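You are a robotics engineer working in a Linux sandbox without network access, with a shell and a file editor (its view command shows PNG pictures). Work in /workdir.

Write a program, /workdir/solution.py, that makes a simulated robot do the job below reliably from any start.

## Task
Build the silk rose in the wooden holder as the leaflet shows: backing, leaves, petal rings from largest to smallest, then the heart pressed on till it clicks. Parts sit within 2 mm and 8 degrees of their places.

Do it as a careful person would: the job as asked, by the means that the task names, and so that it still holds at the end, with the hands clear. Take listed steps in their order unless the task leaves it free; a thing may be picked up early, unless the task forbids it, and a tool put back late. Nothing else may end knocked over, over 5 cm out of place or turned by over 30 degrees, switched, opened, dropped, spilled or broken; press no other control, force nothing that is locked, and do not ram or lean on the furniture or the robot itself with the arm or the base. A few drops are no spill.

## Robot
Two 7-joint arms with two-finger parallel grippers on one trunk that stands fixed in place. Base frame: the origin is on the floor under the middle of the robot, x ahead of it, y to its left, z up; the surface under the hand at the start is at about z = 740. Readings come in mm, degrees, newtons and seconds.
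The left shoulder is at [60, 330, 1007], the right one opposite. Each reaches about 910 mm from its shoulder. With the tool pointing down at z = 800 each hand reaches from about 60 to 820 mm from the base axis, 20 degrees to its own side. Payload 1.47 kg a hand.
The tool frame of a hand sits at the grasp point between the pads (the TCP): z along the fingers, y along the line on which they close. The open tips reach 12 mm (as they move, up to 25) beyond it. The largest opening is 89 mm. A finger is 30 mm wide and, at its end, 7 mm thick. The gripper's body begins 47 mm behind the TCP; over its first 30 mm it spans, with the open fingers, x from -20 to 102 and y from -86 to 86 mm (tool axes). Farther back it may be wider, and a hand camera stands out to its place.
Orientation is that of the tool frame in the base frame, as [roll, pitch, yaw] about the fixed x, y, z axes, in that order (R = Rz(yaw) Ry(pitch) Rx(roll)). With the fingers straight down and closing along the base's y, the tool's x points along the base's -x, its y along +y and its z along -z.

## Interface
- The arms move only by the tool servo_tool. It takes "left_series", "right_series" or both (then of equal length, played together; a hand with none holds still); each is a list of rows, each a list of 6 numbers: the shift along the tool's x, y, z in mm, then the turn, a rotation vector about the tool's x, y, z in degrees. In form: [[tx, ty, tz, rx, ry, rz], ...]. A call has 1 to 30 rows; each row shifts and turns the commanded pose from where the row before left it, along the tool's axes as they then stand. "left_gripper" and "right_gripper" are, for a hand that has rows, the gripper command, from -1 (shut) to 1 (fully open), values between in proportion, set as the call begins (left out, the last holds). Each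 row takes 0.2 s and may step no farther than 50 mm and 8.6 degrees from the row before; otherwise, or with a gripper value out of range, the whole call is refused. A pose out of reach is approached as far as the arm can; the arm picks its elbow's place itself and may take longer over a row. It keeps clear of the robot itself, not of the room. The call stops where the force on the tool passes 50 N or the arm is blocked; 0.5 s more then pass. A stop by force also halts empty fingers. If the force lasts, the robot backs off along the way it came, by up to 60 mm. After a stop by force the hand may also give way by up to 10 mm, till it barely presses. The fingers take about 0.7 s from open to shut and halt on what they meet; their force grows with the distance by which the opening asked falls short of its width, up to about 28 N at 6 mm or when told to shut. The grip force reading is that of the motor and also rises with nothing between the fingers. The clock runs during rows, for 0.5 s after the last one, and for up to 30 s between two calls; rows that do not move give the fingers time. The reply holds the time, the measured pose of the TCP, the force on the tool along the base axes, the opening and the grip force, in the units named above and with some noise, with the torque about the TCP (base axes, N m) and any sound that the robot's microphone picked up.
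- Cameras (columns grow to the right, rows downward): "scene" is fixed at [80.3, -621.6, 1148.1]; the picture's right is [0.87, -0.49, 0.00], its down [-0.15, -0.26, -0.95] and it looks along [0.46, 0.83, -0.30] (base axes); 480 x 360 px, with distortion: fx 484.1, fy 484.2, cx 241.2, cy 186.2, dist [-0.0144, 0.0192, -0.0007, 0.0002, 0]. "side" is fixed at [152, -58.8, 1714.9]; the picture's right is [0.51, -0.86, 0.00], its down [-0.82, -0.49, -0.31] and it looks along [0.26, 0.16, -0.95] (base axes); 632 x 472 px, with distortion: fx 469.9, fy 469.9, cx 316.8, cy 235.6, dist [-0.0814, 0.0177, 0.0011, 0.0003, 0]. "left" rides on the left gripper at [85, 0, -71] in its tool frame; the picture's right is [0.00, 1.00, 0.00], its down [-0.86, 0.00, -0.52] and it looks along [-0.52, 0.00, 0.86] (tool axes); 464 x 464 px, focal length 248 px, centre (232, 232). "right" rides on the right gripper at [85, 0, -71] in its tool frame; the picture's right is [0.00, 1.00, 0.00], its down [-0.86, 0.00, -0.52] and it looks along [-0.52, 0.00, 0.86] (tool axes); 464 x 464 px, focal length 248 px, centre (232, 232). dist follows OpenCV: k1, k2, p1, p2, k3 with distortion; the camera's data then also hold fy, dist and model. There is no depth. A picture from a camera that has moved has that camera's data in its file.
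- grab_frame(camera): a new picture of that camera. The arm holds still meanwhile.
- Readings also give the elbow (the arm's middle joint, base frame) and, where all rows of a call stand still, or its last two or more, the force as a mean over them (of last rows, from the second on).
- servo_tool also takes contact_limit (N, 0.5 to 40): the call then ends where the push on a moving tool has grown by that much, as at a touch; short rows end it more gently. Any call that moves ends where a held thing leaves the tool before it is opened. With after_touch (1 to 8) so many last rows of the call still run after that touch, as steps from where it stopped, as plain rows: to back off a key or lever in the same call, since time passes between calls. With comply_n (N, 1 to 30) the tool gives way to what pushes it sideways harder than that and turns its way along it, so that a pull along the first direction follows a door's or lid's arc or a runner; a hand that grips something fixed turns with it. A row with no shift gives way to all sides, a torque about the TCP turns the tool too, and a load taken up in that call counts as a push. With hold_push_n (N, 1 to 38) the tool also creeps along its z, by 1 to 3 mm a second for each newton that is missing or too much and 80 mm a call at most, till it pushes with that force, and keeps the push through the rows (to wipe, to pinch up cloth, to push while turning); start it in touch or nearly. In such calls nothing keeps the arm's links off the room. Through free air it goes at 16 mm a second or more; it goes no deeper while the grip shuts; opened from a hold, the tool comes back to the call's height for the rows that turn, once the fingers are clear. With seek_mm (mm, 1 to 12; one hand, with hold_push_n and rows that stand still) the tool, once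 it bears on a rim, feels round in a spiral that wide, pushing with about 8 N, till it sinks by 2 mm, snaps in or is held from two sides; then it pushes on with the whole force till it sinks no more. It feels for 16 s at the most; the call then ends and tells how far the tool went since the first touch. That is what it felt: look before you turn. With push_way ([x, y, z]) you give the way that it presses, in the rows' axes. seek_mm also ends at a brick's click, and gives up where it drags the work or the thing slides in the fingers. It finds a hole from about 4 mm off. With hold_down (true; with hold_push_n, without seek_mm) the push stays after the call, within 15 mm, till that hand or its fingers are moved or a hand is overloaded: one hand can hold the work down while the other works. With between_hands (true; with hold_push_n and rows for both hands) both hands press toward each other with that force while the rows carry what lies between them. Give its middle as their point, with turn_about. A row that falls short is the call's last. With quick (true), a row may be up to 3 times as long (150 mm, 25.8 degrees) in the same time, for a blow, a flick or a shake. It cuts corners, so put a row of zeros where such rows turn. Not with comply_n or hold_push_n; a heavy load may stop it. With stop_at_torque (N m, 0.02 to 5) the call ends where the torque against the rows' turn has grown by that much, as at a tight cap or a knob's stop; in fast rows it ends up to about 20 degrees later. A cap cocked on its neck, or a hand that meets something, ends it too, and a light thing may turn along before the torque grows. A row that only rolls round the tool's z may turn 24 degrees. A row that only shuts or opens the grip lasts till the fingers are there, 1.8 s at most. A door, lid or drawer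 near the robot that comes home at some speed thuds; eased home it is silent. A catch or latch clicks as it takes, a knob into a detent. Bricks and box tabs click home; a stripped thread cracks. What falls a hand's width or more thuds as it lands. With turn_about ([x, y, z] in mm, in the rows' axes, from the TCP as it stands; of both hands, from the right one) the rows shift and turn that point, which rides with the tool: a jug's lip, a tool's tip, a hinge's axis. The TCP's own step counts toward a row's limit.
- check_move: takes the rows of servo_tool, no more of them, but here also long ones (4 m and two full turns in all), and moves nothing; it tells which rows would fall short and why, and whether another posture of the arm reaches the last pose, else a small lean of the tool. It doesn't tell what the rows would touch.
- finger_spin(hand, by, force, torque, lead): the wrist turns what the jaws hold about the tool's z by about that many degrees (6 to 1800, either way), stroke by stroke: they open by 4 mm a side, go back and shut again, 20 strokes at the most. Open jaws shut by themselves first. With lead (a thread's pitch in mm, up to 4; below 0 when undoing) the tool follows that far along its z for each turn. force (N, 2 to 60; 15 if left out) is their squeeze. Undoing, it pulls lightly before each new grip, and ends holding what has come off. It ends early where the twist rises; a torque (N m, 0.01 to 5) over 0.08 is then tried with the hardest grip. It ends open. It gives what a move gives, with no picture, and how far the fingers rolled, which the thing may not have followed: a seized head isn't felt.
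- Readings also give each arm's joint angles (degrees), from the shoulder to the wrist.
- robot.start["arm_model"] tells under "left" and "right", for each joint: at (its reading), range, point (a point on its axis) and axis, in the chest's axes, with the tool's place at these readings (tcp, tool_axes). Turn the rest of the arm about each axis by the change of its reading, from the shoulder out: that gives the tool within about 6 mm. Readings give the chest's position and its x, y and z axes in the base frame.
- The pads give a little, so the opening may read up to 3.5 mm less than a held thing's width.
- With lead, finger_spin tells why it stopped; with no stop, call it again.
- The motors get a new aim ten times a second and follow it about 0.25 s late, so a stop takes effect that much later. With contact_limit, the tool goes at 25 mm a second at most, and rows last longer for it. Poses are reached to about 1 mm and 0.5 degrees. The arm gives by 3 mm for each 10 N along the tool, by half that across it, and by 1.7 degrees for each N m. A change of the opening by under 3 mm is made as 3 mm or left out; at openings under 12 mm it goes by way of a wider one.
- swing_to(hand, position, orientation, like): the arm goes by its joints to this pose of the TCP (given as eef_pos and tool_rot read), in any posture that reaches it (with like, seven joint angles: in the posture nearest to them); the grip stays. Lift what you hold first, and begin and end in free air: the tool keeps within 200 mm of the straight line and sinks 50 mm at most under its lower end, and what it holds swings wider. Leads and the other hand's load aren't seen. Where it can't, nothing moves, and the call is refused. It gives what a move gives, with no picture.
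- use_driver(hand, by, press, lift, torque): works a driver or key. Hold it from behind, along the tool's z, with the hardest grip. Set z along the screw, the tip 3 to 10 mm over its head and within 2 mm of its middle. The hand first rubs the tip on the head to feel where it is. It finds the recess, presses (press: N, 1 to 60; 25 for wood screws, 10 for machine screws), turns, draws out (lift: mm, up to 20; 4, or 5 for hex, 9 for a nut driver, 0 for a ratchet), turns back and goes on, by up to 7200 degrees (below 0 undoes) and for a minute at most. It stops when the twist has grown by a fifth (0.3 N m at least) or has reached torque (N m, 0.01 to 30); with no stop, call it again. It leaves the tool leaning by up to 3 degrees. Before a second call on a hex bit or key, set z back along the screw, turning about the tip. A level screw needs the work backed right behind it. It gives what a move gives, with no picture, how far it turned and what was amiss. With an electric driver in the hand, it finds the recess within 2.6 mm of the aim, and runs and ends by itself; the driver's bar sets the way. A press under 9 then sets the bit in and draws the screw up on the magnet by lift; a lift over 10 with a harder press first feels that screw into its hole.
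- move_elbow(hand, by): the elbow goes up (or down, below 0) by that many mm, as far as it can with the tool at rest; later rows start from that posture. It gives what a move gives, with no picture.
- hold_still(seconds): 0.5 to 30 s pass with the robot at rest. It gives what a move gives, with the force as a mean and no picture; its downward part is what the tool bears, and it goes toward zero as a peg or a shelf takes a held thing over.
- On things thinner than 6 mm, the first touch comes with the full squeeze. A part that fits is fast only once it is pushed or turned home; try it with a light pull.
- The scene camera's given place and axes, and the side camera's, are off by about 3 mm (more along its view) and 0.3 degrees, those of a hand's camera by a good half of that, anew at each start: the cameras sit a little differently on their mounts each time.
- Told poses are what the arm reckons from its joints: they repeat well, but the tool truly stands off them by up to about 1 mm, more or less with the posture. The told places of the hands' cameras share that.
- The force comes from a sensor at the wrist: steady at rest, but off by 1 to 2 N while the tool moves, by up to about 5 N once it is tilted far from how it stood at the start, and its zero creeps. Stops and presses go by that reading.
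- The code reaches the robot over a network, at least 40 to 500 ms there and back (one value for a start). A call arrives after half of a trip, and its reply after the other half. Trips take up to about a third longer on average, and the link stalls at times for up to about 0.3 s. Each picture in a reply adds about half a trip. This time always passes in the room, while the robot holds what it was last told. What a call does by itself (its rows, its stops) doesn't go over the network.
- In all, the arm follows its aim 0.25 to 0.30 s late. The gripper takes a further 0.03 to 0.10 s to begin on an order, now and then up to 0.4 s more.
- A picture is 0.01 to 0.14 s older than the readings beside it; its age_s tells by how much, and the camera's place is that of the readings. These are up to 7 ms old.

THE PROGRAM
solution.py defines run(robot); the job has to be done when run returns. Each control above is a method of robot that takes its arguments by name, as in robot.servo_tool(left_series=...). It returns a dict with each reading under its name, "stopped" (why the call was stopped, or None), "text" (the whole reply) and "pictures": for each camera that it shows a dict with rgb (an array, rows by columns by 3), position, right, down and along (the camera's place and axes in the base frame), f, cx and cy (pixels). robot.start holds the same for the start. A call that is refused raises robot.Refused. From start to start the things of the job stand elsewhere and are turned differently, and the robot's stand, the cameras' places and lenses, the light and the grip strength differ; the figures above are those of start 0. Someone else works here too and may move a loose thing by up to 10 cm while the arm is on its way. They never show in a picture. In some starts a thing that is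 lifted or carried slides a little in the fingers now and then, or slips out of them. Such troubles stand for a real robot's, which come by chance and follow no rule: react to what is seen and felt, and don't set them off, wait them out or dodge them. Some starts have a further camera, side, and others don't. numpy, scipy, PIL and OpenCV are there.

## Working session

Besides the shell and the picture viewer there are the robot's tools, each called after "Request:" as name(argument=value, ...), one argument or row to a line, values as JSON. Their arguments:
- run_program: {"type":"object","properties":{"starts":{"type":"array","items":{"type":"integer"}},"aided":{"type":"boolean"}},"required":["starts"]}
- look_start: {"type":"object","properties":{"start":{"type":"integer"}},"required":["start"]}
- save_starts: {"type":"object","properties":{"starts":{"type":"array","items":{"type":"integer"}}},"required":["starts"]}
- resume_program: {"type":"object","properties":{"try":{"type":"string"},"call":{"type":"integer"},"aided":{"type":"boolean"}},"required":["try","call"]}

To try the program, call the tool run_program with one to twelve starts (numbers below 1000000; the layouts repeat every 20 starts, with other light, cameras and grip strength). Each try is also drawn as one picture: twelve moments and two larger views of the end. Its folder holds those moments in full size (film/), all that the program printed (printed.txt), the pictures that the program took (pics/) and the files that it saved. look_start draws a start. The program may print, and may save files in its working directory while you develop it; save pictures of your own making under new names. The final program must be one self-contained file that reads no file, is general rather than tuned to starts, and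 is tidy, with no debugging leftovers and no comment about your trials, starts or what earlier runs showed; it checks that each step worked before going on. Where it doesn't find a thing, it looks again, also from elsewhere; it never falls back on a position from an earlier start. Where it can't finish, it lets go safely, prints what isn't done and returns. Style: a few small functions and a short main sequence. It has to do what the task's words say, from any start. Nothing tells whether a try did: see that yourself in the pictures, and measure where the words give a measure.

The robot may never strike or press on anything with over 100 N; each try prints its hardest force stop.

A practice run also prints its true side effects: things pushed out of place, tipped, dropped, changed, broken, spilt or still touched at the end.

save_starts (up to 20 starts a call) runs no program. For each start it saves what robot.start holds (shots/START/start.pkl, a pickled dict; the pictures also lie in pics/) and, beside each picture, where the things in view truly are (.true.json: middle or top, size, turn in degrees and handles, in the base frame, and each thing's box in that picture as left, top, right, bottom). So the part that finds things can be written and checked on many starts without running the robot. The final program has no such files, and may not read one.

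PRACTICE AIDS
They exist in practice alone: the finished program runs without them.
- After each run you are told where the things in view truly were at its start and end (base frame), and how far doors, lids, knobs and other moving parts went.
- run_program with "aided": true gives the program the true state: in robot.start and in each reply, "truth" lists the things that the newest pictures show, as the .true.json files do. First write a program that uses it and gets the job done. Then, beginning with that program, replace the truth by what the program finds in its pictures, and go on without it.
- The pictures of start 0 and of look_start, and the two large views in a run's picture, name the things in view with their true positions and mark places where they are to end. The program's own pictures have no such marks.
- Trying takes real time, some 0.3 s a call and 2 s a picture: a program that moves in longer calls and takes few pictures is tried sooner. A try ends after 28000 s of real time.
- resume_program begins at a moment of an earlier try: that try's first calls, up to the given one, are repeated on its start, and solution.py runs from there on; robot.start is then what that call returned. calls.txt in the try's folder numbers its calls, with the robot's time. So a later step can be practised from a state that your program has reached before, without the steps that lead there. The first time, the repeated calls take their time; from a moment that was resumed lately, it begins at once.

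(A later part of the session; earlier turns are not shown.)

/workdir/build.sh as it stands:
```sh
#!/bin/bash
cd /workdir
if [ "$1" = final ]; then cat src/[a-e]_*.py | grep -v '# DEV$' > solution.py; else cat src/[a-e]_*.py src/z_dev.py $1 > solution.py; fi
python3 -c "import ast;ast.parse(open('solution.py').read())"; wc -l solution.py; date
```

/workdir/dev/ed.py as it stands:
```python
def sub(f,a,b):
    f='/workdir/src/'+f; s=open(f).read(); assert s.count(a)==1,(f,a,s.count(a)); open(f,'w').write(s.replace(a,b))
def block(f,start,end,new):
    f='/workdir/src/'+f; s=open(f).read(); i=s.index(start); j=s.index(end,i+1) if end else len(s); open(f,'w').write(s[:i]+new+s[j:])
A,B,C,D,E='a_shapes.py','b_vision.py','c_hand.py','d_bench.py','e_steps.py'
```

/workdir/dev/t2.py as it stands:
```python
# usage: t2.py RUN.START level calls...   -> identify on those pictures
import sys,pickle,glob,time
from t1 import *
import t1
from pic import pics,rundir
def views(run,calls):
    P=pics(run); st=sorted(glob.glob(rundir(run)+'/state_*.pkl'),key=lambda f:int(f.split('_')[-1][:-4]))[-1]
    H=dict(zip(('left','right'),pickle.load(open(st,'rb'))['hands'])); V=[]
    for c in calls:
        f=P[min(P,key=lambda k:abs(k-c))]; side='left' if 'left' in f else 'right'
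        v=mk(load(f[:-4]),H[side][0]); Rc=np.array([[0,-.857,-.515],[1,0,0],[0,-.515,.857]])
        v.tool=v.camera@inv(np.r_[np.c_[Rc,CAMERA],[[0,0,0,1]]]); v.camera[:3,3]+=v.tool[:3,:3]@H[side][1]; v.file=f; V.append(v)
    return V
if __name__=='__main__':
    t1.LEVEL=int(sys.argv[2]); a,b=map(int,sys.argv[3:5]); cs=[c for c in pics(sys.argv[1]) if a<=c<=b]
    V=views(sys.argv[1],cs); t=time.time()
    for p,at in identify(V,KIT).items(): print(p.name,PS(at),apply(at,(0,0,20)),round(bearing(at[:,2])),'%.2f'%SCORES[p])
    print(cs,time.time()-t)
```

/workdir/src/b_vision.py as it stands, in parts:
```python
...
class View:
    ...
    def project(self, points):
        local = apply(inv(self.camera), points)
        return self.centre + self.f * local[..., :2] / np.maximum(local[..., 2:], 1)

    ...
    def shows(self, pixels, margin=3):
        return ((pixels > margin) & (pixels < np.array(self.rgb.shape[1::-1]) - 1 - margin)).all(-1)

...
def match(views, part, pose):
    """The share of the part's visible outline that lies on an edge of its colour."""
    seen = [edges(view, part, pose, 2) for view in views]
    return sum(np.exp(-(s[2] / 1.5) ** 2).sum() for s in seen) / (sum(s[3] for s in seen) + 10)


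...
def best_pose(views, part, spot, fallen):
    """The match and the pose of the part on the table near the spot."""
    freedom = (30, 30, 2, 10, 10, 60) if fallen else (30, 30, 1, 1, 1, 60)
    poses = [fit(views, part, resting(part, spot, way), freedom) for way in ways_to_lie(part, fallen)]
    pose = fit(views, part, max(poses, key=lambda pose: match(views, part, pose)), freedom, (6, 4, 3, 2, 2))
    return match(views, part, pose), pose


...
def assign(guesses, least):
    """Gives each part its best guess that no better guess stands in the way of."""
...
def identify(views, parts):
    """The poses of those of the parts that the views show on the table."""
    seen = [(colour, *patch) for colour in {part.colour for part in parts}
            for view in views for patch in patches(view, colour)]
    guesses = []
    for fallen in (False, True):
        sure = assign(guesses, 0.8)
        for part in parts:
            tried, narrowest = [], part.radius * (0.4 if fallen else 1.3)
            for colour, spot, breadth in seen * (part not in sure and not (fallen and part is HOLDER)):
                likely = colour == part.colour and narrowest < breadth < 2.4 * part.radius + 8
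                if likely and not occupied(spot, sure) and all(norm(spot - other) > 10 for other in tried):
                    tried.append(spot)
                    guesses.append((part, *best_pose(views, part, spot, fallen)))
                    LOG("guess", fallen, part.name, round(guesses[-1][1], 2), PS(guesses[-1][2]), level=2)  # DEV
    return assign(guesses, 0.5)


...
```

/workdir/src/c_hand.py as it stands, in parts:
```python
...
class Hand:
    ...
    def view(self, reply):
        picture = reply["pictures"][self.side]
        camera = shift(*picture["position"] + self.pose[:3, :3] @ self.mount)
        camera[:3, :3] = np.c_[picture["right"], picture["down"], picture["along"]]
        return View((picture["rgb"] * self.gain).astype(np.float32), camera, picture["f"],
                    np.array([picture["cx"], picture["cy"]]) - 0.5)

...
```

```bash
cd /workdir/dev && python3 - <<'X'
from ed import *
sub(B,"sure = assign(guesses, 0.8)","sure = assign(guesses, 0.7)")
sub(B,'''    """The match and the pose of the part on the table near the spot."""
''','''    """The score and the pose of the part on the table near the spot; a fall counts as less likely."""
    views = [view for view in views if view.shows(view.project(spot), -20)]
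''')
sub(B,"    return match(views, part, pose), pose\n","    return match(views, part, pose) - 0.1 * fallen, pose\n")
X
export OMP_NUM_THREADS=1; python3 t2.py 9.2 1 45 55; cd .. && ./build.sh
```

```text
medium petal ring [ 507.2 -171.1  739.7] yaw 53.1 tilt 0.1 [ 507.2 -171.1  759.7] 10 0.91
largest petal ring [ 626.5 -264.6  739.2] yaw 78.1 tilt 0.7 [ 626.8 -264.6  759.2] -16 0.88
large petal ring [559.1 178.4 740.2] yaw 32.8 tilt 0.1 [559.1 178.4 760.2] 97 0.86
smallish petal ring [591.3 305.5 739.8] yaw 59.3 tilt 0.1 [591.2 305.5 759.8] 177 0.86
heart [453.6 221.9 748.8] yaw -179.9 tilt 90.0 [468.3 208.3 748.8] -43 0.83
leaf collar [428.2 345.7 739.5] yaw 50.4 tilt 0.2 [428.1 345.8 759.5] 105 0.75
small petal ring [358.9 -78.7 739.6] yaw 52.1 tilt 0.1 [358.8 -78.7 759.6] -120 0.74
smallest petal ring [398.1  25.1 741.4] yaw 77.9 tilt 0.1 [398.1  25.1 761.4] -162 0.70
backing [333.7 123.7 756.1] yaw 96.7 tilt 117.0 [334.1 105.8 747. ] -89 0.67
[48, 50, 53, 55] 15.461914539337158
930 solution.py
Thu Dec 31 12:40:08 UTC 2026
```

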